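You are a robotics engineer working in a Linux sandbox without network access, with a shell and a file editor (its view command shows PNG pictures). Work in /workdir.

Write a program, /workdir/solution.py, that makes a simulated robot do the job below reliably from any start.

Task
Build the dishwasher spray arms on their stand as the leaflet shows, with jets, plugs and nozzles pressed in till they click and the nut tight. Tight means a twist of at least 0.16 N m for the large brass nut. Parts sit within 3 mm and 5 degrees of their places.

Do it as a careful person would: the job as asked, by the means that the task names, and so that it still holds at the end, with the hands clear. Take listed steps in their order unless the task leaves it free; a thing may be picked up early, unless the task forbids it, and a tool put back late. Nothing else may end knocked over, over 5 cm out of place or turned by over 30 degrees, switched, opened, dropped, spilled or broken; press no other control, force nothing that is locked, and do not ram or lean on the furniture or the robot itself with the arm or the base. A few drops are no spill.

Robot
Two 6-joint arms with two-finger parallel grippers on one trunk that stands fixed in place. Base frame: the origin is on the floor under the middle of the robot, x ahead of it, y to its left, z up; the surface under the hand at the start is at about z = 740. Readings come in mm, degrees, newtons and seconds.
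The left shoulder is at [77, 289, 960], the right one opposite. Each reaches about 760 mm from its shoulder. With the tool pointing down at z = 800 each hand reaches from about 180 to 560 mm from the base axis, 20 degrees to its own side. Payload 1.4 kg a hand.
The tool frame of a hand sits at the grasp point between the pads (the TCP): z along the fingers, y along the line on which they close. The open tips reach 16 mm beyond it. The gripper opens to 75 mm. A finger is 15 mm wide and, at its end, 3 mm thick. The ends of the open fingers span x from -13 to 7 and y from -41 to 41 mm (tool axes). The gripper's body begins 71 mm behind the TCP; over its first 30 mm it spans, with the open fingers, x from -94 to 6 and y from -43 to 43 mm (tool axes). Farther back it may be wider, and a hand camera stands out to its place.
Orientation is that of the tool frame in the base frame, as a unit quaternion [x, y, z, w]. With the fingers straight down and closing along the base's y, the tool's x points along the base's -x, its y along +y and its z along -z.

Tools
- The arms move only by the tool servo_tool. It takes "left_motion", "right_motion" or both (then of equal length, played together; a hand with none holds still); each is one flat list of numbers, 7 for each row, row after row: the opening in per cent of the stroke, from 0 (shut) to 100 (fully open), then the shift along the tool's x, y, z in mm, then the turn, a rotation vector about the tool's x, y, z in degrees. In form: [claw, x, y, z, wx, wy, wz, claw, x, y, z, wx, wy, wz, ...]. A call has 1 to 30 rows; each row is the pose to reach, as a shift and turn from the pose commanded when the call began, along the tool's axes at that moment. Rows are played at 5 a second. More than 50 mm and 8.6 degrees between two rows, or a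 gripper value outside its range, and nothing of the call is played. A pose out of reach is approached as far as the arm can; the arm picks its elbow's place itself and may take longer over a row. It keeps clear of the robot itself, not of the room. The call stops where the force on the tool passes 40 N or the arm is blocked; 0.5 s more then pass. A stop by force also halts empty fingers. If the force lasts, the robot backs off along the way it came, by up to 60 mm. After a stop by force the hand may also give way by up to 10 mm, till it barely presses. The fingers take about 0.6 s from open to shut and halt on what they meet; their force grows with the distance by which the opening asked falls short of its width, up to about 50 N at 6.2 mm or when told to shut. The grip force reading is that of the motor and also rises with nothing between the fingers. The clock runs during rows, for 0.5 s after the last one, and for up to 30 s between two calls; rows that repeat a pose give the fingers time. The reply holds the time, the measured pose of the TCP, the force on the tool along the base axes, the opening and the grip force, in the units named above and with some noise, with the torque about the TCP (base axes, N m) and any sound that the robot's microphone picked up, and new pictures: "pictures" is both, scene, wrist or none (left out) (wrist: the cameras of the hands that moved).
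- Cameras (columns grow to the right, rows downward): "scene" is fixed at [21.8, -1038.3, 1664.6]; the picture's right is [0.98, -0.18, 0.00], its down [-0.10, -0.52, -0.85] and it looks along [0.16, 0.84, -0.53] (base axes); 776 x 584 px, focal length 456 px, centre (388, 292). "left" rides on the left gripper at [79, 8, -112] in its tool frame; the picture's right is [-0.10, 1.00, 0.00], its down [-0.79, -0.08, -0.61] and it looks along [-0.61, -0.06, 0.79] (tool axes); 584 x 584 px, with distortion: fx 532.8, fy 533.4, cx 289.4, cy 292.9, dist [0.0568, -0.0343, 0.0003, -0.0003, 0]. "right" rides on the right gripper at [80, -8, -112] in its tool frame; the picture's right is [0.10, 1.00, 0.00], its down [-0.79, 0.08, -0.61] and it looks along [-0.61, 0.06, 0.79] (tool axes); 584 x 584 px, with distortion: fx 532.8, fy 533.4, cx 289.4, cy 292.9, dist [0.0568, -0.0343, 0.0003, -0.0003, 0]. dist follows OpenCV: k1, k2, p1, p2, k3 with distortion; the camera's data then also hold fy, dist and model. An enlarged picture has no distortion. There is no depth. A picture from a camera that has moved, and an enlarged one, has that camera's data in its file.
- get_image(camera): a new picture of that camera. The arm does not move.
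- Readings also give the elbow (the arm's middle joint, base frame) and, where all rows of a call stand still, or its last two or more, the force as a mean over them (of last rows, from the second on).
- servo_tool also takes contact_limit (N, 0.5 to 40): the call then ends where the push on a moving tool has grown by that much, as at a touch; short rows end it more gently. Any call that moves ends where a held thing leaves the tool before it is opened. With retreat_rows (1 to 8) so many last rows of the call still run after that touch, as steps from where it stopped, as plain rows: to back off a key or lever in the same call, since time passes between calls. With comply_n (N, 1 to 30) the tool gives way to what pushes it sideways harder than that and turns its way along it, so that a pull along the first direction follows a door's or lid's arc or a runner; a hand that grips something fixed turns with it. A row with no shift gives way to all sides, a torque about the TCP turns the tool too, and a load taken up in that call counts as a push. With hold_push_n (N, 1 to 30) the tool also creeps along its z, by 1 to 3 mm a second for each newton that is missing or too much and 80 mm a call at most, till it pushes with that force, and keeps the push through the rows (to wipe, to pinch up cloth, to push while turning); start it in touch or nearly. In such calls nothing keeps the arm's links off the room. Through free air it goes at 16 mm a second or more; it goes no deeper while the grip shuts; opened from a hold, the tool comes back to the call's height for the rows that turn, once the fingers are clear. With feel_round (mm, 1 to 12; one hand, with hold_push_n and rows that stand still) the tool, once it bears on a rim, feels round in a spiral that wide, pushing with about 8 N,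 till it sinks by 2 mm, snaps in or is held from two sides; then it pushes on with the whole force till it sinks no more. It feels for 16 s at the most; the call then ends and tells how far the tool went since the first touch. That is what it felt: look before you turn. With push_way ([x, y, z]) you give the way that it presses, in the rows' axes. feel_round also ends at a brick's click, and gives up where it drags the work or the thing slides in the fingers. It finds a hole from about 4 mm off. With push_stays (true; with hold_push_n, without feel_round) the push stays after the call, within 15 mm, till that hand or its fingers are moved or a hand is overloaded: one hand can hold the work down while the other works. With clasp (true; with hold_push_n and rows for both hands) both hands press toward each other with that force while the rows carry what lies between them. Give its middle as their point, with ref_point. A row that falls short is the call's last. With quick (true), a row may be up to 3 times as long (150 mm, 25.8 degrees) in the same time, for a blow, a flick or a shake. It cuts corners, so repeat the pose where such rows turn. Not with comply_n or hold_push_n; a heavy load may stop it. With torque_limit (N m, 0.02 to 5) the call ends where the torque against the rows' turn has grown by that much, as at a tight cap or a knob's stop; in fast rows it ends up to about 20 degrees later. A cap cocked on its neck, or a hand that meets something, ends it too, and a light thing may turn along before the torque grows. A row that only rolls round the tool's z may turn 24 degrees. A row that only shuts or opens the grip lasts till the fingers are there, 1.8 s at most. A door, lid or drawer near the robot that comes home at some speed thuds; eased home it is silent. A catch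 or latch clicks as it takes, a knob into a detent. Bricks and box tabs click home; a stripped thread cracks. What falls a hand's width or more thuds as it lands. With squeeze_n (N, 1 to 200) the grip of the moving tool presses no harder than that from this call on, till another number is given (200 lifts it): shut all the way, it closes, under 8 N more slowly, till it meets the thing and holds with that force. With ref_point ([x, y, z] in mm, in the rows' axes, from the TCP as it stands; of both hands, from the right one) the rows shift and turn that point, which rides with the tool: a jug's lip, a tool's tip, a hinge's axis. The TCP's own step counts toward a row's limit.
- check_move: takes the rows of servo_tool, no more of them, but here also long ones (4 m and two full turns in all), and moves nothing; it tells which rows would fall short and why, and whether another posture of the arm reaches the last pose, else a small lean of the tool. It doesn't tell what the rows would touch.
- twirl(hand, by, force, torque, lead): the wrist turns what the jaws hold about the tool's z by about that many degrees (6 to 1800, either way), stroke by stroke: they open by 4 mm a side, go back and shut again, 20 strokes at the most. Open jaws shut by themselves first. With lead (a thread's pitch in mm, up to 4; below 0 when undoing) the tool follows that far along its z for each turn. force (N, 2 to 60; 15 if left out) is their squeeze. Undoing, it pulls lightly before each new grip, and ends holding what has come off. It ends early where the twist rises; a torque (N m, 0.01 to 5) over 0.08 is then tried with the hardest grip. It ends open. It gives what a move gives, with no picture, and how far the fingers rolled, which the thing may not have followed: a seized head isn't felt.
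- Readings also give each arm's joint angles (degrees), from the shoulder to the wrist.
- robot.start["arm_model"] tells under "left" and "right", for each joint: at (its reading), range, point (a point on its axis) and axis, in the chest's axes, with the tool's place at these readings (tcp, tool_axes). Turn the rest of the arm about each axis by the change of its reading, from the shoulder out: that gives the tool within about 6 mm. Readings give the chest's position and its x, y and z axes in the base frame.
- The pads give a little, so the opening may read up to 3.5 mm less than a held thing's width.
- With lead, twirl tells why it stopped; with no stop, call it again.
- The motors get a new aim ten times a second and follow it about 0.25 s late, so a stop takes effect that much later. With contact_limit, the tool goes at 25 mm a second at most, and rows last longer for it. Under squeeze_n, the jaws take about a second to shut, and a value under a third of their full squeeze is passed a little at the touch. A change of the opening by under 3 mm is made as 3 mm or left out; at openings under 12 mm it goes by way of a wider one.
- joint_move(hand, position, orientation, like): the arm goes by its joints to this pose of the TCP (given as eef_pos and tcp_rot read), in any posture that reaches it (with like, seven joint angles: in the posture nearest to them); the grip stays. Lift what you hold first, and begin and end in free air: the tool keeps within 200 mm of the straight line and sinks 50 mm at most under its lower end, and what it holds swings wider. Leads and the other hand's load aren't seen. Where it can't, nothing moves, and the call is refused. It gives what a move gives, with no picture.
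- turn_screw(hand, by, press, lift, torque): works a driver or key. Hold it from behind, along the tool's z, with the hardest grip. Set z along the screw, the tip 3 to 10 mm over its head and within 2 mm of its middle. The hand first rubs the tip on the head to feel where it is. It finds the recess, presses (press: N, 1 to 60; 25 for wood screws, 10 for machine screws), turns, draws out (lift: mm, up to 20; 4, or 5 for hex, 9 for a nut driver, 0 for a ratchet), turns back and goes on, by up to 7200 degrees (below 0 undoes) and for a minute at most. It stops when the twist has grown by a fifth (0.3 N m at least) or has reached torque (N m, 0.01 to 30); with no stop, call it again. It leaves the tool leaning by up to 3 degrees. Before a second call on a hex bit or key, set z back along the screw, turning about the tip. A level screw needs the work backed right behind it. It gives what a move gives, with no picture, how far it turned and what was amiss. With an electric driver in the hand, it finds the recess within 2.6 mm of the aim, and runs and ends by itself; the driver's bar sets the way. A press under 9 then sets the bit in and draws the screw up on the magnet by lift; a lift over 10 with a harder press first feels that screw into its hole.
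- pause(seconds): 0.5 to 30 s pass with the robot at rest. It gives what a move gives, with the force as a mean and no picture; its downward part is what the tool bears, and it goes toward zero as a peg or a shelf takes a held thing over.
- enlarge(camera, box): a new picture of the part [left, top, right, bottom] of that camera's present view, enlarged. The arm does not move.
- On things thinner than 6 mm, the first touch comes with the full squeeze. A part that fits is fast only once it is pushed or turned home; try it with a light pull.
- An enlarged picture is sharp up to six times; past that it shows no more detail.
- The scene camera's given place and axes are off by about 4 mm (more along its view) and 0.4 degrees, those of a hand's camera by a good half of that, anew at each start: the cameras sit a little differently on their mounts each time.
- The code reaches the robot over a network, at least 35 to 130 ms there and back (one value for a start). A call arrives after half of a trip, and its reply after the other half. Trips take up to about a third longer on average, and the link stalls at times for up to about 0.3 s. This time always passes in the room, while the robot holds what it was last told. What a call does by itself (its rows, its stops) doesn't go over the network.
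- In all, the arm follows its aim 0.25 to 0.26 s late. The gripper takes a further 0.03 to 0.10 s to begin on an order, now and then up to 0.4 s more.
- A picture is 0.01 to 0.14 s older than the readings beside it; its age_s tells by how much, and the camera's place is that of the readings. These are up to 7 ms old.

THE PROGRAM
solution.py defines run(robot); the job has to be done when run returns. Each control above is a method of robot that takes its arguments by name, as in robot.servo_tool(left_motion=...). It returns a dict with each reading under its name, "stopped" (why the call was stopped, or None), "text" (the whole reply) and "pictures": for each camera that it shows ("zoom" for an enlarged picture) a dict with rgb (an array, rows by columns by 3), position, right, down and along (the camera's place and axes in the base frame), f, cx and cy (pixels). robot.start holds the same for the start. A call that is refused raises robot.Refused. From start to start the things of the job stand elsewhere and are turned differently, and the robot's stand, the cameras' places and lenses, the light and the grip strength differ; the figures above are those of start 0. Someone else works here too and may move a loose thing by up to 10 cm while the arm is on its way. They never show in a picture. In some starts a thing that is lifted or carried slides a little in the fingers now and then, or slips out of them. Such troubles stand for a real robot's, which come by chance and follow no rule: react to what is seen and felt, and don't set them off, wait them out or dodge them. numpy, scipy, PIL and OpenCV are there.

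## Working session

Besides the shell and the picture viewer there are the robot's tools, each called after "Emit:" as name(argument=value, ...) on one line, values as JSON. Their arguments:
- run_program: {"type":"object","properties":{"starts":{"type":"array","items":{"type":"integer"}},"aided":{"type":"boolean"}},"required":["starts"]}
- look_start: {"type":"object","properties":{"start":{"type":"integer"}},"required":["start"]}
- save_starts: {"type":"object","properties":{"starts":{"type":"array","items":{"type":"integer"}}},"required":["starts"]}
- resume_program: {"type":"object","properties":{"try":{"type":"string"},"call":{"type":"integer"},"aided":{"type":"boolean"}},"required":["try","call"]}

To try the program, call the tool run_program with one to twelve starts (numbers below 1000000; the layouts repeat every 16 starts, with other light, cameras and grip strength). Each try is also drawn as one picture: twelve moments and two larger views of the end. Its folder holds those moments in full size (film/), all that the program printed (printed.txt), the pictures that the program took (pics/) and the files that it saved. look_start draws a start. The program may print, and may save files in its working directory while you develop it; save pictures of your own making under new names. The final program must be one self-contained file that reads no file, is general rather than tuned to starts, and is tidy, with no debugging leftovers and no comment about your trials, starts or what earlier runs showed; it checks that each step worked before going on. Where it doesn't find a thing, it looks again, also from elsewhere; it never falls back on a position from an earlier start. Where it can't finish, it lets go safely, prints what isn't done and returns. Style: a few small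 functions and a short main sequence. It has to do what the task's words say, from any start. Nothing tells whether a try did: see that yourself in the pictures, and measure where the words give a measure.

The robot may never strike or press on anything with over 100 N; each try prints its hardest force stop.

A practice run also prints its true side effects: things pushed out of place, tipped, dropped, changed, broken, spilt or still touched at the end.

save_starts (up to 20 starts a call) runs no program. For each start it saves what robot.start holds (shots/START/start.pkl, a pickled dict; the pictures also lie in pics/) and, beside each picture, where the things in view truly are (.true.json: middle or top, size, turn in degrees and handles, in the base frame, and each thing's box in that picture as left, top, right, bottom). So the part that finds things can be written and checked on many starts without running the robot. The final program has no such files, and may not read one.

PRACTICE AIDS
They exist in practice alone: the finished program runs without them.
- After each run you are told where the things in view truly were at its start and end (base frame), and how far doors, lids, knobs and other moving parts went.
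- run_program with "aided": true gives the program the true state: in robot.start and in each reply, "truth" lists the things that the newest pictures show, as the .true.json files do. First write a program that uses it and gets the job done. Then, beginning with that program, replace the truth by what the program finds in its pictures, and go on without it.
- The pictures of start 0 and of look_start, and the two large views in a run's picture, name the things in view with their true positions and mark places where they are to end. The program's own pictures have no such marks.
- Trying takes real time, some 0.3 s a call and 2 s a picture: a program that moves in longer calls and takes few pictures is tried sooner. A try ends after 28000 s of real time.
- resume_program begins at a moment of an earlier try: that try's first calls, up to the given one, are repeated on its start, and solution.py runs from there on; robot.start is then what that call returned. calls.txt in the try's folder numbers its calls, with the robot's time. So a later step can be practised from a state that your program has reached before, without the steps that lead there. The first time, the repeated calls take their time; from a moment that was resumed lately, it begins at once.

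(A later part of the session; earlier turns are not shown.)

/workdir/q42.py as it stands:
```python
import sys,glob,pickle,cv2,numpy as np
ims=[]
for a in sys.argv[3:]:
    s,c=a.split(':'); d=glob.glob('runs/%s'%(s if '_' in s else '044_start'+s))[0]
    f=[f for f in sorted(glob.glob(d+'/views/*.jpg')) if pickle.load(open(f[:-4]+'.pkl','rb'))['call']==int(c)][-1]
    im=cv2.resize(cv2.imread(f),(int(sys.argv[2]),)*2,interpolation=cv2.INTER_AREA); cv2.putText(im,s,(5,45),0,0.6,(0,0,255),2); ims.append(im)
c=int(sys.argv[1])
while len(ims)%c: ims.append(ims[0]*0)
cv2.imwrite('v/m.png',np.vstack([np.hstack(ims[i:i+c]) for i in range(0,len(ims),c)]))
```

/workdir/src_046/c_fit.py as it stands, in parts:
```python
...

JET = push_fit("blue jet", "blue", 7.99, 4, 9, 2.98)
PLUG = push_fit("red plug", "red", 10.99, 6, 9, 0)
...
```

```bash
cd /workdir && p(){ echo "=== $1"; awk -F'[][ ]' -v a=$2 -v b=$3 '$2>=a && $2<=b' runs/046_start$1/notes.txt | grep -v "colours\|CHECKP\|TRUTH\|\] load\|TEXT stopped" | cut -c1-130; }; p 104 752 876; p 112 660 780; p 106 785 842
```

```text
=== 104
[752 2740s] ===== 18 nozzle 4 cpu 316
[752 2740s] holes [7] 120 [2.08]
[752 2740s] swing 10.92 130.92
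[757 2777s] angle green rinse arm 118.72 [ 2.13 -0.16 -2.15] 0.72
[757 2779s] angle steel wash arm 146.41 [ 1.98  0.44 -1.23] 0.76
[757 2779s] swing 118.72 130.92
[761 2794s] angle green rinse arm 132.12 [ 1.71  0.58 -1.77] 0.68
[761 2796s] angle steel wash arm 146.46 [ 1.67  1.1  -0.94] 0.71
[761 2796s] swing 132.12 130.92
[761 2796s] holes [2.15]
[761 2796s] direct yellow nozzle [ 484.15 -365.72  747.12] inf None
[761 2797s] detour [ 484.15 -365.72  747.12] 2.42 0.39 right [456.18  18.97 767.42]
[764 2807s] refit yellow nozzle [ 484.73 -365.68  747.11] [ 0.58  0.04 -0.  ] [-0.08 -1.82 -0.2 ] 0.75
[774 2817s] placed right 1.58 [-2.13 -0.07 -0.02]
[775 2819s] gripped right 1.58 13.0 [-1.94 -0.07 -0.01]
[782 2835s] identify yellow nozzle [456.76  20.98 756.5 ] [-0.18  0.98  0.01] 0.73
[782 2835s] direct yellow nozzle [456.47  22.47 754.65] 1.43 left
[785 2845s] refit yellow nozzle [457.34  19.41 753.51] [ 0.87 -3.06 -1.14] [-0.41 -0.94 -0.2 ] 0.81
[796 2857s] placed left 0.68 [0.89 0.21 0.69]
[797 2859s] gripped left 0.68 12.7 [ 0.58 -0.2   0.82]
[799 2863s] setting left 1.14
[799 2863s] held -46.67 [ 1.52 -0.15 -1.29]
[801 2867s] setting left 1.16
[801 2867s] held -46.66 [ 1.55 -0.15 -1.34]
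[803 2880s] measure [ 6.23 -1.3  21.9 ] [7.86 0.61] [ 2.81  0.58 -2.5 ] 132.0 0.63
[803 2880s] landing 10.16 22.51
[808 2897s] measure [-2.26 -1.1   5.74] [8.56 0.7 ] [ 2.33  0.75 -2.49] 132.0 0.64
[808 2897s] landing 1.26 6.42
[813 2911s] measure [-1.18 -0.23  3.88] [ 8.51 -0.03] [ 2.53  0.6  -2.41] 132.0 0.62
[813 2911s] landing 0.25 4.68
[816 2928s] descended [-2.33 -0.35 -3.55] [-8.2, 6.4, 1.5]
[817 2931s] miss [-8.52 -0.14  0.72] [ 4.79 -1.95] [-0.55 -0.14 -4.65] 0.64
[822 2954s] miss [0.33 0.14 0.67] [ 4.4  -2.54] [-0.47 -0.8  -4.72] 0.64
[823 2969s] push 7 [-1.52 -2.13 -6.16] [-1.9, 1.7, 8.5] 12.2
[824 2975s] push 13 [ -2.09  -2.89 -12.23] [-0.5, -0.5, 12.3] 12.2
[825 2980s] push 17 [ -2.31  -2.75 -14.76] [-5.4, 4.4, 18.4] 12.2
[826 2986s] push 21 [ -2.55  -2.81 -16.73] [-2.4, 1.8, 22.9] 12.2
[828 2997s] miss [ 0.22 -0.14 -5.3 ] [ 5.85 -2.39] [-0.1  -1.1  -8.74] 0.65
[839 3037s] push 7 [-0.38 -1.03 -4.62] [1.7, -1.9, 7.8] 12.2
[840 3042s] push 13 [-0.99 -1.35 -7.76] [-0.4, -0.3, 14.1] 12.2
[841 3046s] push 17 [-1.28 -1.41 -9.87] [-1.5, 0.6, 18.6] 12.2
[842 3052s] STOP stopped in row 5 (left hand): the arm was blocked (hand on something outside); the commanded pose is now the meas
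[842 3052s] push 21 [ 0.06  0.66 -5.38] [1.6, -1.7, 2.8] 12.2
[844 3063s] miss [ 0.13 -0.04 -5.1 ] [ 5.69 -2.33] [ 0.12 -3.56 -8.36] 0.65
[855 3103s] push 7 [-0.21 -0.78 -4.18] [-0.2, -0.3, 10.1] 12.2
[856 3108s] push 13 [-0.41 -0.47 -7.33] [0.0, -1.5, 17.1] 12.2
[857 3113s] push 17 [-1.05 -1.21 -9.1 ] [-1.9, 0.9, 20.7] 12.2
[858 3120s] STOP stopped in row 5 (left hand): the arm was blocked (hand on something outside); the commanded pose is now the meas
[858 3120s] push 21 [ 0.72  1.09 -3.65] [1.0, -2.8, 3.7] 12.2
[860 3129s] miss [-0.05  0.04 -5.69] [ 5.7  -2.46] [ 0.15 -2.75 -8.56] 0.65
[860 3129s] TROUBLE the left arm cannot reach that far 
[866 3168s] find stand 0.4 [ 2.49 -0.47  0.11]
[866 3169s] angle green rinse arm 104.72 [ 0.55 -0.44 -0.33] 0.25
[868 3175s] find stand 0.5 [1.41 0.34 0.09]
[868 3176s] angle green rinse arm -143.32 [-0.84  0.04 -0.17] 0.18
[870 3182s] find stand 0.41 [ 2.45 -0.03  0.11]
[870 3184s] angle green rinse arm 104.93 [ 0.91 -0.6  -0.31] 0.25
[872 3190s] find stand 0.49 [0.85 0.42 0.08]
[872 3191s] angle green rinse arm -143.47 [-0.87 -0.12 -0.05] 0.18
[874 3197s] find stand 0.38 [ 2.6  -0.31  0.02]
[874 3199s] angle green rinse arm 96.34 [-1.   -0.38 -0.01] 0.18
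[874 3199s] holes [2.39] 45 [0.46]
[874 3199s] swing 132.0 177.0
[874 3199s] TROUBLE the green rinse arm cannot be turned 
=== 112
[660 2722s] setting right 0.34
[660 2722s] held -44.51 [ 0.15  0.14 -0.1 ]
[662 2733s] measure [14.82  2.74 12.04] [ 6.8  -1.08] [ 1.3  -1.05  0.8 ] 153.4 0.88
[662 2733s] landing 17.67 12.59
[667 2743s] measure [-0.44 -1.72  6.89] [ 7.74 -0.11] [ 1.78 -1.3   0.79] 153.6 0.78
[667 2743s] landing 0.97 7.28
[670 2749s] measure [-1.07 -0.89  5.14] [ 7.89 -0.63] [ 1.65 -1.13  0.79] 153.6 0.79
[670 2749s] landing 0.12 5.58
[674 2771s] descended [ -0.36  -0.4  -11.48] [-7.1, -1.6, 1.1]
[675 2774s] miss [-7.52  0.23 -0.03] [ 7.11 -1.13] [  0.62  -0.68 -12.41] 0.87
[680 2795s] miss [-0.24 -3.6   2.6 ] [7.92 5.03] [  0.49   2.68 -15.05] 0.8
[685 2815s] miss [-4.25 -1.99  0.01] [7.18 0.51] [ -0.42   5.06 -12.12] 0.87
[690 2831s] miss [ 1.78  1.73 -4.86] [7.89 5.26] [-0.71  4.13 -5.71] 0.9
[691 2839s] push 7 [ 0.13 -3.16 -7.37] [1.7, -0.2, 6.4] 12.5
[692 2844s] push 13 [ -0.11  -4.2  -11.86] [0.8, 1.1, 12.4] 12.5
[693 2849s] push 17 [ -0.2   -4.3  -15.11] [1.4, 1.7, 18.0] 12.5
[694 2854s] push 21 [ -0.95  -4.58 -18.07] [-0.2, 0.8, 22.7] 12.5
[696 2862s] miss [ 1.63  1.77 -6.63] [8.19 6.45] [ -1.17   1.89 -12.9 ] 0.88
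[698 2873s] TEXT heard: thud
[702 2876s] TROUBLE the yellow nozzle is not held properly 
[706 2884s] find stand 0.51 [ 2.05 -0.72  0.03]
[706 2885s] angle green rinse arm 151.3 [ 0.82  0.81 -1.59] 0.76
[706 2887s] angle steel wash arm 119.29 [ 0.15  1.15 -1.42] 0.8
[706 2887s] holes [0.82 1.5 ]
[706 2887s] direct yellow nozzle [ 336.03 -341.71  747.06] inf None
[706 2890s] detour [ 336.03 -341.71  747.06] 1.56 0.14 right [353.79  70.26 769.35]
[708 2899s] refit yellow nozzle [ 334.85 -341.75  750.  ] [-1.19 -0.04  2.94] [ 0.46 -0.09 -0.35] 0.69
[713 2905s] placed right 0.6 [-0.65  0.22 -0.45]
[714 2907s] gripped right 0.6 12.8 [-0.89  0.38 -0.28]
[716 2911s] cands [-0.2  0.  13.9] 0.52; [-0.2  0.1 14. ] 0.50; [-0.3  0.1 14. ] 0.50; [-0.2  0.2 13.9] 0.52; [-0.3  0.1 14.1] 0.5
[724 2944s] identify yellow nozzle [361.22  67.84 755.51] [-0.94  0.34  0.  ] 0.82
[724 2944s] direct yellow nozzle [361.23  67.82 755.18] 1.28 left
[728 2963s] refit yellow nozzle [360.31  68.42 756.67] [-0.92  0.6   1.49] [0.01 0.46 0.46] 0.83
[733 2970s] placed left 0.49 [0.46 1.3  0.45]
[734 2973s] gripped left 0.49 12.8 [0.61 1.48 0.48]
[736 2979s] setting left 0.58
[736 2979s] held -44.6 [-0.11 -0.18  0.61]
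[738 2984s] setting left 0.58
[738 2984s] held -44.6 [-0.09 -0.18  0.59]
[740 2998s] measure [ 3.    3.87 19.41] [ 8.36 -1.07] [-1.3   0.54 -2.71] 151.8 0.6
[740 2998s] landing 7.89 20.16
[744 3008s] measure [-0.78  0.29  4.87] [7.74 0.32] [-1.54  0.56 -2.7 ] 151.8 0.58
[744 3008s] landing 0.55 5.63
[749 3021s] measure [-1.1  -0.36  5.11] [7.37 0.38] [-1.46  0.55 -2.7 ] 151.8 0.6
[749 3021s] landing 0.3 5.87
[752 3037s] descended [ 0.29 -0.31 -3.91] [-8.6, 2.3, 1.9]
[753 3041s] miss [-6.47 -0.17 -0.03] [ 4.34 -0.19] [ 0.52 -0.26 -3.73] 0.69
[758 3065s] miss [0.62 0.08 0.24] [4.7  1.24] [ 0.63 -0.19 -4.19] 0.71
[759 3078s] push 7 [ 0.66  2.05 -4.78] [0.1, -0.5, 7.3] 12.2
[760 3084s] TEXT heard: snap
[760 3084s] push 13 [  0.44   3.63 -13.05] [0.2, -1.4, 12.0] 12.2
[763 3099s] ===== 18 nozzle 4 cpu 327
[766 3108s] identify yellow nozzle [491.52   4.15 750.31] [ 0.53 -0.85 -0.01] 0.49
[766 3109s] holes [0.43]
[766 3109s] direct yellow nozzle [494.94   3.53 747.07] inf None
[766 3109s] TROUBLE no way was found to take the yellow nozzle 
[769 3123s] find stand 0.55 [-0.93 -0.    0.02]
[769 3124s] angle green rinse arm 147.28 [ 0.78  1.37 -2.41] 0.79
[769 3127s] angle steel wash arm 119.31 [ 0.79  0.99 -2.34] 0.78
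[773 3143s] identify yellow nozzle [492.66   4.24 747.7 ] [ 0.53 -0.85 -0.  ] 0.52
[773 3144s] holes [0.49]
[773 3144s] direct yellow nozzle [493.23   4.31 747.05] inf None
[773 3145s] TROUBLE no way was found to take the yellow nozzle 
[776 3159s] find stand 0.54 [-0.46  0.1   0.15]
[776 3161s] angle green rinse arm 147.28 [ 1.04  1.13 -2.6 ] 0.79
[776 3163s] angle steel wash arm 119.23 [ 1.04  0.77 -2.58] 0.78
[780 3181s] identify yellow nozzle [492.64   4.1  747.59] [ 0.53 -0.85 -0.  ] 0.5
[780 3183s] holes [0.49]
[780 3183s] direct yellow nozzle [493.14   4.15 747.03] inf None
[780 3185s] TROUBLE no way was found to take the yellow nozzle 
=== 106
[787 2792s] placed right 0.55 [0.36 0.24 0.43]
[788 2793s] gripped right 0.55 19.6 [-1.26  0.05 -0.66]
[791 2802s] STOP stopped in row 19 (right hand): the held thing left the tool; the commanded pose is now the measured one
[791 2802s] TEXT heard: thud
[791 2802s] TROUBLE the right arm was stopped in row 19 (right hand): the held thing left the tool; the commanded pose is now the 
[797 2815s] find stand 0.46 [-0.06 -0.22  0.04]
[797 2816s] angle green rinse arm 60.5 [-0.46  1.16  0.04] 0.76
[797 2819s] angle steel wash arm 123.2 [-1.22  0.61  0.16] 0.75
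[812 2863s] identify red plug [ 630.94 -215.17  751.08] [-0.04 -0.28  0.96] 0.13
[813 2865s] identify white ring [ 528.84 -145.01  748.41] [0.12 0.28 0.95] 0.17
[816 2873s] identify white ring [396.24 350.8  742.54] [-0.    0.19  0.98] 0.25
[820 2889s] identify yellow nozzle [466.62 173.2  748.61] [ 0.98  0.21 -0.01] 0.6
[820 2890s] holes [2.23] -30 [0.35]
[820 2890s] swing 60.5 30.5
[825 2919s] angle green rinse arm 30.53 [-0.27  2.92 -0.23] 0.77
[825 2922s] angle steel wash arm 123.63 [-0.16  2.88  0.04] 0.76
[825 2922s] swing 30.53 30.5
[825 2922s] holes [0.35]
[825 2922s] direct yellow nozzle [466.96 175.72 747.06] inf None
[825 2923s] detour [466.96 175.72 747.06] 2.71 1.48 left [363.45 130.03 770.73]
[827 2937s] refit yellow nozzle [467.39 168.41 745.6 ] [ 0.44 -7.31 -1.46] [0.14 0.9  4.52] 0.09
[827 2937s] TROUBLE the yellow nozzle is not where it was 
[831 2952s] find stand 0.48 [ 0.17  0.46 -0.21]
[831 2953s] angle green rinse arm 31.23 [-0.61  0.73 -0.56] 0.74
[831 2957s] angle steel wash arm 124.32 [-1.33  0.14  0.17] 0.75
[836 2977s] identify yellow nozzle [465.76 176.83 748.99] [ 0.98  0.21 -0.01] 0.72
[837 2982s] identify red plug [ 676.35 -278.59  751.44] [0.89 0.45 0.01] 0.15
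[838 2985s] identify red plug [ 632.85 -209.46  753.33] [ 0.06 -0.17  0.98] 0.25
[838 2985s] holes [0.37]
[838 2985s] direct yellow nozzle [466.46 175.25 747.06] inf None
[838 2988s] detour [466.46 175.25 747.06] 4.85 3.6 left [363.45 130.03 770.73]
[840 3002s] refit yellow nozzle [457.87 174.09 746.36] [-8.6  -1.16 -0.71] [-0.33  2.68 -0.13] 0.07
[840 3002s] TROUBLE the yellow nozzle is not where it was 
```

```bash
cd /workdir && sed -n 60,128p src/d_world.py
```

```text
        elbow, wrist = frames[2][:3, 3], frames[3][:3, 3]
        points = np.vstack([carry(frames[6], self.balls[:, :3]), wrist, 0.7 * wrist + 0.3 * elbow, 0.4 * wrist + 0.6 * elbow])
        middle = carry(frames[6], (0, 0, -60))
        near = norm(self.poses[:, :3, :3] @ middle + self.poses[:, :3, 3]) < self.spans + 260
        poses = self.poses[near]
        local = abs(poses[:, :3, :3] @ points.T + poses[:, :3, 3:]) - self.halves[near, :, None]
        side = np.hypot(*np.maximum(local[:, :2], 0).transpose(1, 0, 2)) - self.roundings[near, None]
        distance = np.hypot(np.maximum(side, 0), np.maximum(local[:, 2], 0)) + np.minimum(np.maximum(side, local[:, 2]), 0)
        return (distance - np.r_[self.balls[:, 3], 45, 45, 45]).min(1)

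    def clearance(self, *path):
        return min(self.gaps(q).min() for q in path)

    def cost(self, T, heights=(0, 18, 45), least=0.0):
        """How awkward it is for the tool to come straight down to this pose."""
        path = []
        for height in heights:
            path.append(self.hand.solve(up(T, height), 3 * DEG))
            if path[-1] is None:
                return np.inf
        crowding = 0
        for q in path:
            gaps = self.gaps(q)
            if gaps.min() < least:
                return np.inf
            crowding = max(crowding, np.sum(np.exp(-gaps / 2)))
        shunned = sum(2 * np.exp(-(norm(path[1 % len(path)] - q) / (20 * DEG)) ** 2) for q in self.hand.shunned)
        return crowding + shunned + max(self.hand.strain(q) for q in path)

    def escape(self, q, margin):
        """A path on which the hand gets clear of what is near it."""
        path = [q]
        while len(path) < 12 and self.clearance(path[-1]) < margin:
            steps = [(way[2], self.hand.solve(pose(way * 10) @ self.hand.pose(path[-1]), -2 * DEG)) for way in WAYS_OUT]
            steps = [(-min(self.clearance(q), margin + 4) - 2 * rise, q) for rise, q in steps if q is not None]
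            if not steps:
                break
            path.append(min(steps, key=cheapest)[1])
        return path

    def route(self, start, goal, margin=14):
        """A path between two postures that goes up as far as it must."""
        hand, leaving, coming = self.hand, self.escape(start, margin + 3), self.escape(goal, margin + 3)[::-1]
        start, goal = leaving[-1], coming[0]
        margin = min(margin, self.clearance(start, goal) - 1.5)

        def clear(a, b):
            tools = [hand.pose(q) for q in (a, b)]
            count = int(max(norm(tools[0][:3, 3] - tools[1][:3, 3]) / 18, abs(a - b).max() / (5 * DEG))) + 1
            return all(self.clearance(q) > margin for q in np.linspace(a, b, count + 1)[1:])

        def raised(q):
            T, back = hand.pose(q), -heading(q[0])
            lifts = [hand.solve(pose(UP * up + back * out) @ T)
                     for up, out in ((30, 0), (60, 0), (50, 40), (100, 30), (100, 90), (150, 90), (60, 140), (190, 170))]
            lifts += [q - np.eye(6)[1] * angle * DEG for angle in (10, 25)]
            return [q] + [lift for lift in lifts if lift is not None and clear(q, lift)]

        pairs = [(start, goal)] if clear(start, goal) else itertools.product(raised(start), raised(goal))
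        for a, b in sorted(pairs, key=lambda pair: abs(np.diff([start, *pair, goal], axis=0)).max(1).sum()):
            if clear(a, b):
                rising = [] if a is start else hand.sweep(a, start, 25)[:-2]
                across = hand.sweep(goal, a) if b is goal else hand.sweep(b, a)[:-2] + hand.sweep(goal, b, 25)
                return leaving[1:] + rising + across + coming[1:]
        raise Trouble(f"the {hand.name} arm finds no clear way")


def slab(name, T, x, y, low, high):
    return Thing(Shape(name, None, [block(x, y, low, high)]), T)
```

```bash
cd /workdir && python q42.py 4 400 046_start104:822 046_start104:828 046_start104:860 046_start104:866 046_start112:680 046_start112:690 046_start112:696 046_start112:766 046_start112:769 046_start106:820 046_start106:827 046_start108:557
```

```text
(no output)
```

View /workdir/v/m.png

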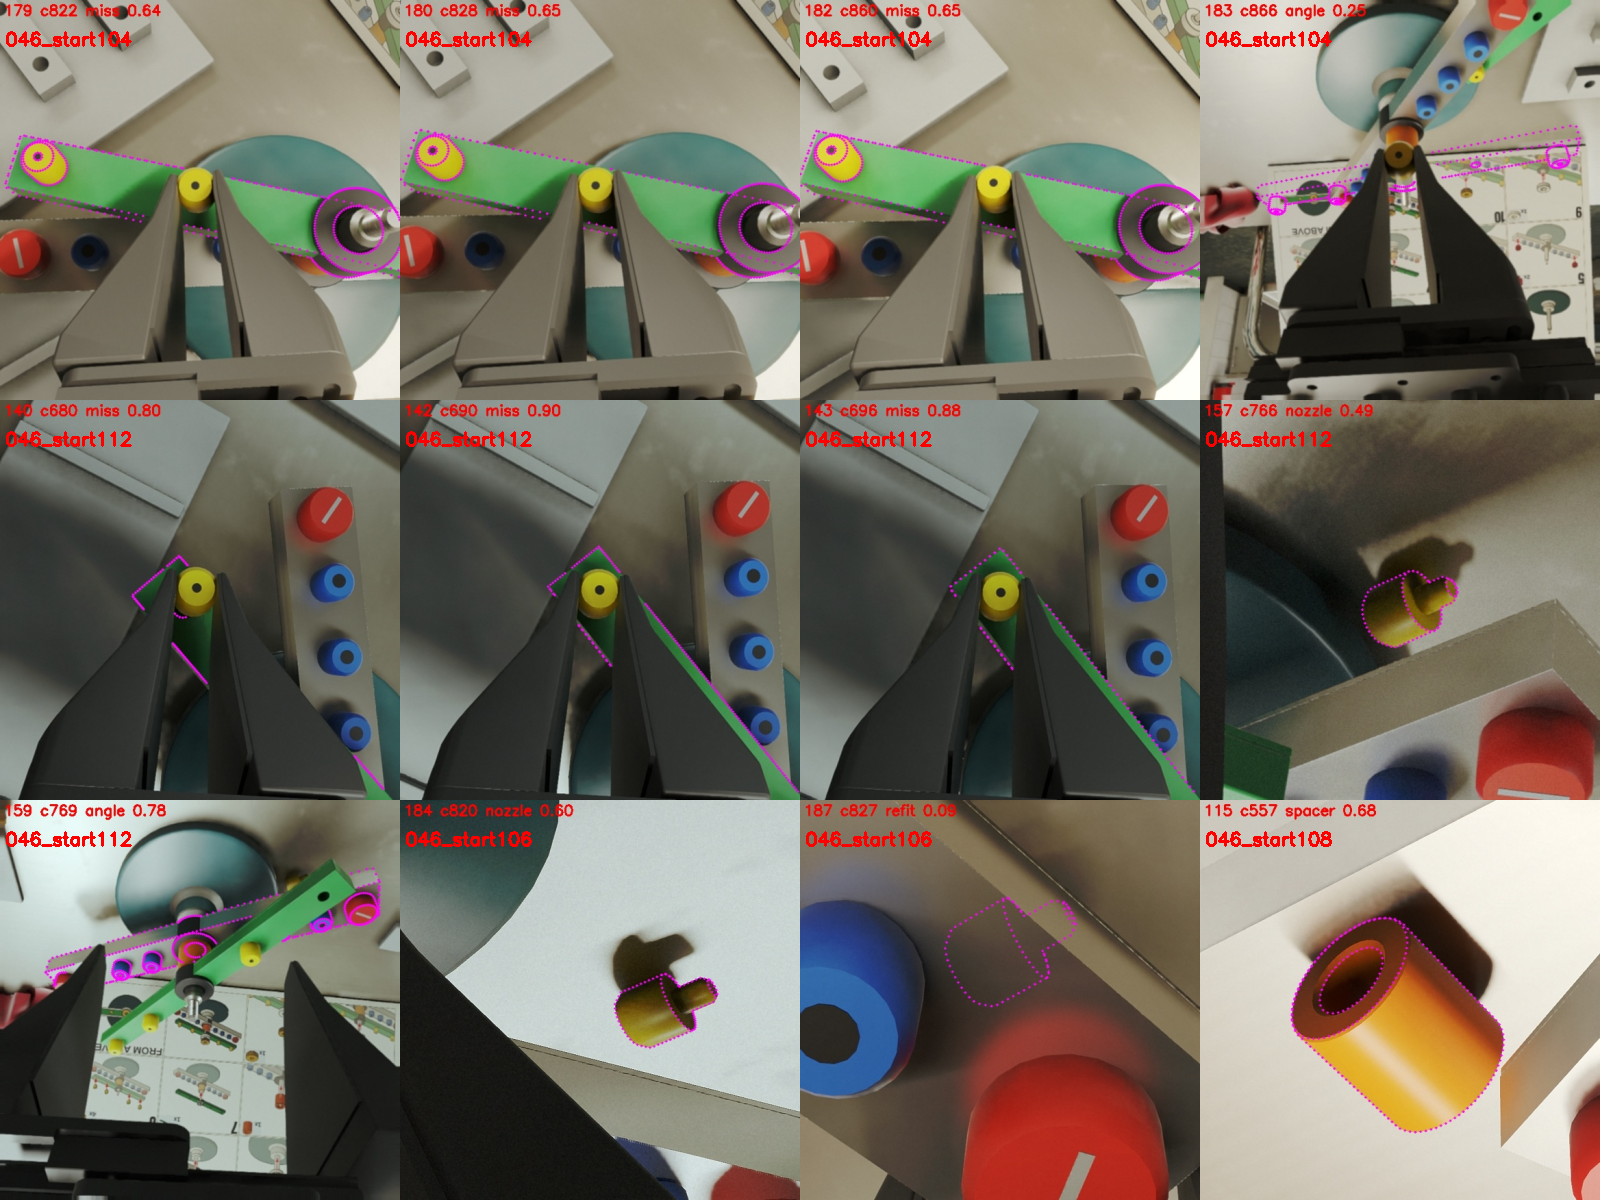

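```bash
cd /workdir && p(){ echo "=== $1"; awk -F'[][ ]' -v a=$2 -v b=$3 '$2>=a && $2<=b' runs/$1/notes.txt | grep "\] load\|\] miss\|push\|STOP\|snap\|====\|held" | sed 's/stopped in row//; s/yellow nozzle//; s/blue jet//' | cut -c1-100; }; p 046_start104 817 862; p 046_start104 255 280; p 046_start104 608 618; p 046_start115 780 805; p 045_start102 754 795 | grep load; python - <<'EOF'
import re,glob,numpy as np,collections
# per press: held offset, forces tried, outcome
C=collections.Counter(); rows=[]
for f in sorted(glob.glob('runs/04[456]_*/notes.txt')):
    load=None;seq=[];snap=False
    for l in open(f):
        m=re.match(r'\[(\d+) \d+s\] (\S+) (.*)',l)
        if not m: continue
        c,k,r=int(m[1]),m[2],m[3]
        if k=='load':
            if seq: rows.append((f[5:-10],c,name,pos,seq,snap)); seq=[];snap=False
            mm=re.match(r'([a-z ]+) \[([^]]*)\]',r); name,pos=mm[1],np.array(mm[2].split(),float)
        if k=='TEXT' and 'snap' in r: snap=True
        if k=='push': seq.append(int(r.split()[0]))
        if k=='=====' and seq: rows.append((f[5:-10],c,name,pos,seq,snap)); seq=[];snap=False
for r in rows: C[r[2],r[4][-1],r[5]]+=1
print(sorted(C.items()))
for r in rows:
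    if not r[5]: print(r[0][1:3],r[0][9:],r[1],r[2][-6:],r[3],r[4][-1],end=' | ')
for n in ('yellow nozzle','blue jet'):
    P=np.array([r[3] for r in rows if r[2]==n and r[5]]); print('\n',n,np.percentile(P[:,0],[0,5,50,95,100]).round(1),np.percentile(P[:,2],[0,5,50,95,100]).round(1),np.percentile((P[:,0]-P[:,2])*0.71,[50,90,95,99,100]).round(1))
EOF
```

```text
=== 046_start104
[817 2929s] load  [ 1.14 -0.09 11.54] [ 0.16  0.05 -0.26] [-0.22 -0.06 -0.24] 0.64 1 12.2
[817 2931s] miss [-8.52 -0.14  0.72] [ 4.79 -1.95] [-0.55 -0.14 -4.65] 0.64
[822 2951s] load  [ 1.05 -0.1  11.67] [-0.09 -0.    0.12] [-0.09 -0.02 -0.04] 0.65 1 12.2
[822 2954s] miss [0.33 0.14 0.67] [ 4.4  -2.54] [-0.47 -0.8  -4.72] 0.64
[823 2969s] push 7 [-1.52 -2.13 -6.16] [-1.9, 1.7, 8.5] 12.2
[824 2975s] push 13 [ -2.09  -2.89 -12.23] [-0.5, -0.5, 12.3] 12.2
[825 2980s] push 17 [ -2.31  -2.75 -14.76] [-5.4, 4.4, 18.4] 12.2
[826 2986s] push 21 [ -2.55  -2.81 -16.73] [-2.4, 1.8, 22.9] 12.2
[828 2994s] load  [ 1.03 -0.04 11.73] [-0.02  0.05  0.06] [-0.29  0.17 -0.27] 0.65 1 12.2
[828 2997s] miss [ 0.22 -0.14 -5.3 ] [ 5.85 -2.39] [-0.1  -1.1  -8.74] 0.65
[837 3028s] load  [ 1.15 -0.07 13.33] [-0.64 -0.07  2.37] [ 0.55 -1.26  0.64] 0.72 1 12.2
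[839 3037s] push 7 [-0.38 -1.03 -4.62] [1.7, -1.9, 7.8] 12.2
[840 3042s] push 13 [-0.99 -1.35 -7.76] [-0.4, -0.3, 14.1] 12.2
[841 3046s] push 17 [-1.28 -1.41 -9.87] [-1.5, 0.6, 18.6] 12.2
[842 3052s] STOP  5 (left hand): the arm was blocked (hand on something outside); the commanded pose
[842 3052s] push 21 [ 0.06  0.66 -5.38] [1.6, -1.7, 2.8] 12.2
[844 3058s] load  [ 1.68 -0.04 12.49] [ 0.53  0.03 -0.84] [-0.09  0.26 -0.12] 0.63 1 12.2
[844 3063s] miss [ 0.13 -0.04 -5.1 ] [ 5.69 -2.33] [ 0.12 -3.56 -8.36] 0.65
[853 3095s] load  [ 0.94 -0.05 13.54] [-2.81 -0.05  2.57] [-0.72 -5.34 -1.02] 0.72 1 12.2
[855 3103s] push 7 [-0.21 -0.78 -4.18] [-0.2, -0.3, 10.1] 12.2
[856 3108s] push 13 [-0.41 -0.47 -7.33] [0.0, -1.5, 17.1] 12.2
[857 3113s] push 17 [-1.05 -1.21 -9.1 ] [-1.9, 0.9, 20.7] 12.2
[858 3120s] STOP  5 (left hand): the arm was blocked (hand on something outside); the commanded pose
[858 3120s] push 21 [ 0.72  1.09 -3.65] [1.0, -2.8, 3.7] 12.2
[860 3125s] load  [ 1.24 -0.03 13.05] [ 0.29  0.02 -0.49] [0.27 0.18 0.27] 0.61 1 12.2
[860 3129s] miss [-0.05  0.04 -5.69] [ 5.7  -2.46] [ 0.15 -2.75 -8.56] 0.65
=== 046_start104
[256 825s] load  [-0.59  0.01 13.74] [ 0.11  0.05 -0.22] [-0.28 -0.29 -0.38] 0.81 1 14.3
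[259 846s] load  [-0.52  0.03 13.6 ] [ 0.07  0.02 -0.14] [-0.15 -0.19 -0.16] 0.81 1 14.3
[259 859s] miss [ 0.26  0.02 -0.72] [0.39 0.27] [ 0.17 -0.38 -0.65] 0.61
[260 874s] push 7 [-1.2   0.81 -5.44] [1.3, -0.9, 6.1] 14.3
[261 877s] push 13 [-1.88  1.42 -9.93] [0.2, -0.1, 14.0] 14.3
[262 880s] STOP  5 (left hand): the arm was blocked (hand on something outside); the commanded pose 
[262 880s] TEXT heard: snap
[262 880s] push 17 [-0.18  0.49 -8.95] [-1.6, 0.6, 2.0] 14.6
[265 888s] ===== 8 jet 4 cpu 115
=== 046_start104
[612 2212s] load  [-0.14  0.13 13.11] [-0.11  0.03  0.17] [ 0.08  0.03 -0.02] 0.64 1 12.2
[612 2214s] miss [0.02 0.13 1.43] [ 6.41 -1.26] [ -0.39  -1.69 -11.93] 0.8
[613 2222s] push 7 [ 1.45 -2.31 -7.75] [0.7, 1.8, 7.1] 12.2
[614 2226s] push 13 [  1.48  -3.29 -15.84] [1.7, 0.7, 12.0] 12.2
[615 2231s] STOP  5 (right hand): the arm was blocked (hand on something outside); the commanded pos
[615 2231s] TEXT heard: snap
[615 2231s] push 17 [  1.53   0.15 -12.95] [-2.1, -1.1, 2.5] 12.2
[618 2241s] ===== 16 nozzle 2 cpu 275
=== 046_start115
[784 2759s] load  [ 0.    0.09 14.31] [-0.09  0.    0.04] [ 0.06 -0.24 -0.15] 0.82 1 12.3
[784 2759s] miss [-0.17  0.24  0.4 ] [-6.73 -2.15] [  0.11  -0.24 -12.8 ] 0.88
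[785 2768s] push 7 [-1.31  2.19 -7.3 ] [1.2, 1.9, 6.8] 12.3
[786 2775s] push 13 [ -2.03   2.95 -16.98] [0.7, 0.6, 12.4] 12.3
[787 2783s] STOP  5 (right hand): the arm was blocked (hand on something outside); the commanded pos
[787 2783s] TEXT heard: snap
[787 2783s] push 17 [  1.08   1.67 -12.26] [-1.6, -1.3, 2.8] 12.3
[790 2799s] ===== 17 nozzle 3 cpu 302
[804 2829s] load  [ 2.63  0.08 11.53] [ 0.97  0.08 -0.26] [ 0.1  -0.18  0.72] 0.69 1 12.7
[754 2659s] load  [ 0.44  0.15 13.45] [ 0.17 -0.   -0.27] [ 0.1  -0.1  -0.01] 0.81 1 12.4
[760 2744s] load  [ 0.2   0.21 13.72] [-0.24  0.05  0.26] [-0.16 -0.23 -0.26] 0.82 1 12.4
[769 2810s] load  [ 1.12  0.16 14.99] [ 1.72  0.16 -0.75] [ 1.08 -1.7   1.3 ] 0.81 1 12.4
[776 2865s] load  [ 1.01  0.17 15.05] [-0.11  0.01  0.05] [-0.21 -0.05 -0.23] 0.81 1 12.4
[785 2922s] load  [ 1.9   0.13 16.33] [0.87 0.13 0.14] [ 0.97 -0.51  1.19] 0.83 1 12.2
[792 2970s] load  [ 1.74  0.16 16.5 ] [-0.16  0.03  0.17] [-0.09  0.06 -0.03] 0.81 1 12.2
[795 3006s] load  [ 1.95  0.12 16.23] [ 0.21 -0.04 -0.27] [-0.13  0.16 -0.05] 0.82 1 12.2
[(('blue jet', 13, True), 119), (('blue jet', 17, True), 92), (('blue jet', 21, False), 3), (('blue jet', 21, True), 1), (('red plug', 7, True), 1), (('red plug', 13, True), 67), (('red plug', 21, False), 4), (('red plug', 21, True), 1), (('yellow nozzle', 7, True), 4), (('yellow nozzle', 13, True), 105), (('yellow nozzle', 17, True), 21), (('yellow nozzle', 21, False), 15)]
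44 83 267 ue jet [-3.12 -0.44 15.65] 21 | 44 83 918 nozzle [ 0.92 -0.24 11.7 ] 21 | 44 86 600 nozzle [-0.51  0.04 13.11] 21 | 45 102 760 nozzle [ 0.44  0.15 13.45] 21 | 45 102 776 nozzle [ 1.12  0.16 14.99] 21 | 45 102 792 nozzle [ 1.9   0.13 16.33] 21 | 45 93 449 d plug [ 0.34 -0.32 12.13] 21 | 45 98 676 nozzle [ 0.79  0.02 13.21] 21 | 45 99 168 ue jet [-3.16 -0.08 16.71] 21 | 46 104 667 nozzle [ 0.05 -0.05 13.52] 21 | 46 104 828 nozzle [ 1.05 -0.1  11.67] 21 | 46 104 844 nozzle [ 1.15 -0.07 13.33] 21 | 46 104 860 nozzle [ 0.94 -0.05 13.54] 21 | 46 106 173 ue jet [ 0.03 -0.26 13.15] 21 | 46 110 469 d plug [-1.06 -0.1  13.71] 21 | 46 110 833 nozzle [-1.69 -0.12 14.95] 21 | 46 110 849 nozzle [ 0.1  -0.2  12.19] 21 | 46 110 879 nozzle [ 0.22 -0.13 11.98] 21 | 46 110 894 nozzle [ 0.29 -0.14 10.88] 21 | 46 112 412 d plug [-1.35 -0.21 13.15] 21 | 46 112 696 nozzle [-0.62  0.05 13.48] 21 | 46 114 554 d plug [ 1.37 -0.2  11.46] 21 | 
 yellow nozzle [-3.7 -2.6 -1.3 -0.1  1.8] [11.8 13.1 14.4 15.4 16.7] [-11.1 -10.2  -9.9  -9.4  -9.3]

 blue jet [-4.2 -2.9 -1.9 -0.3  1. ] [12.9 13.6 14.6 15.7 16.7] [-11.6 -10.7 -10.4 -10.   -9.5]
```

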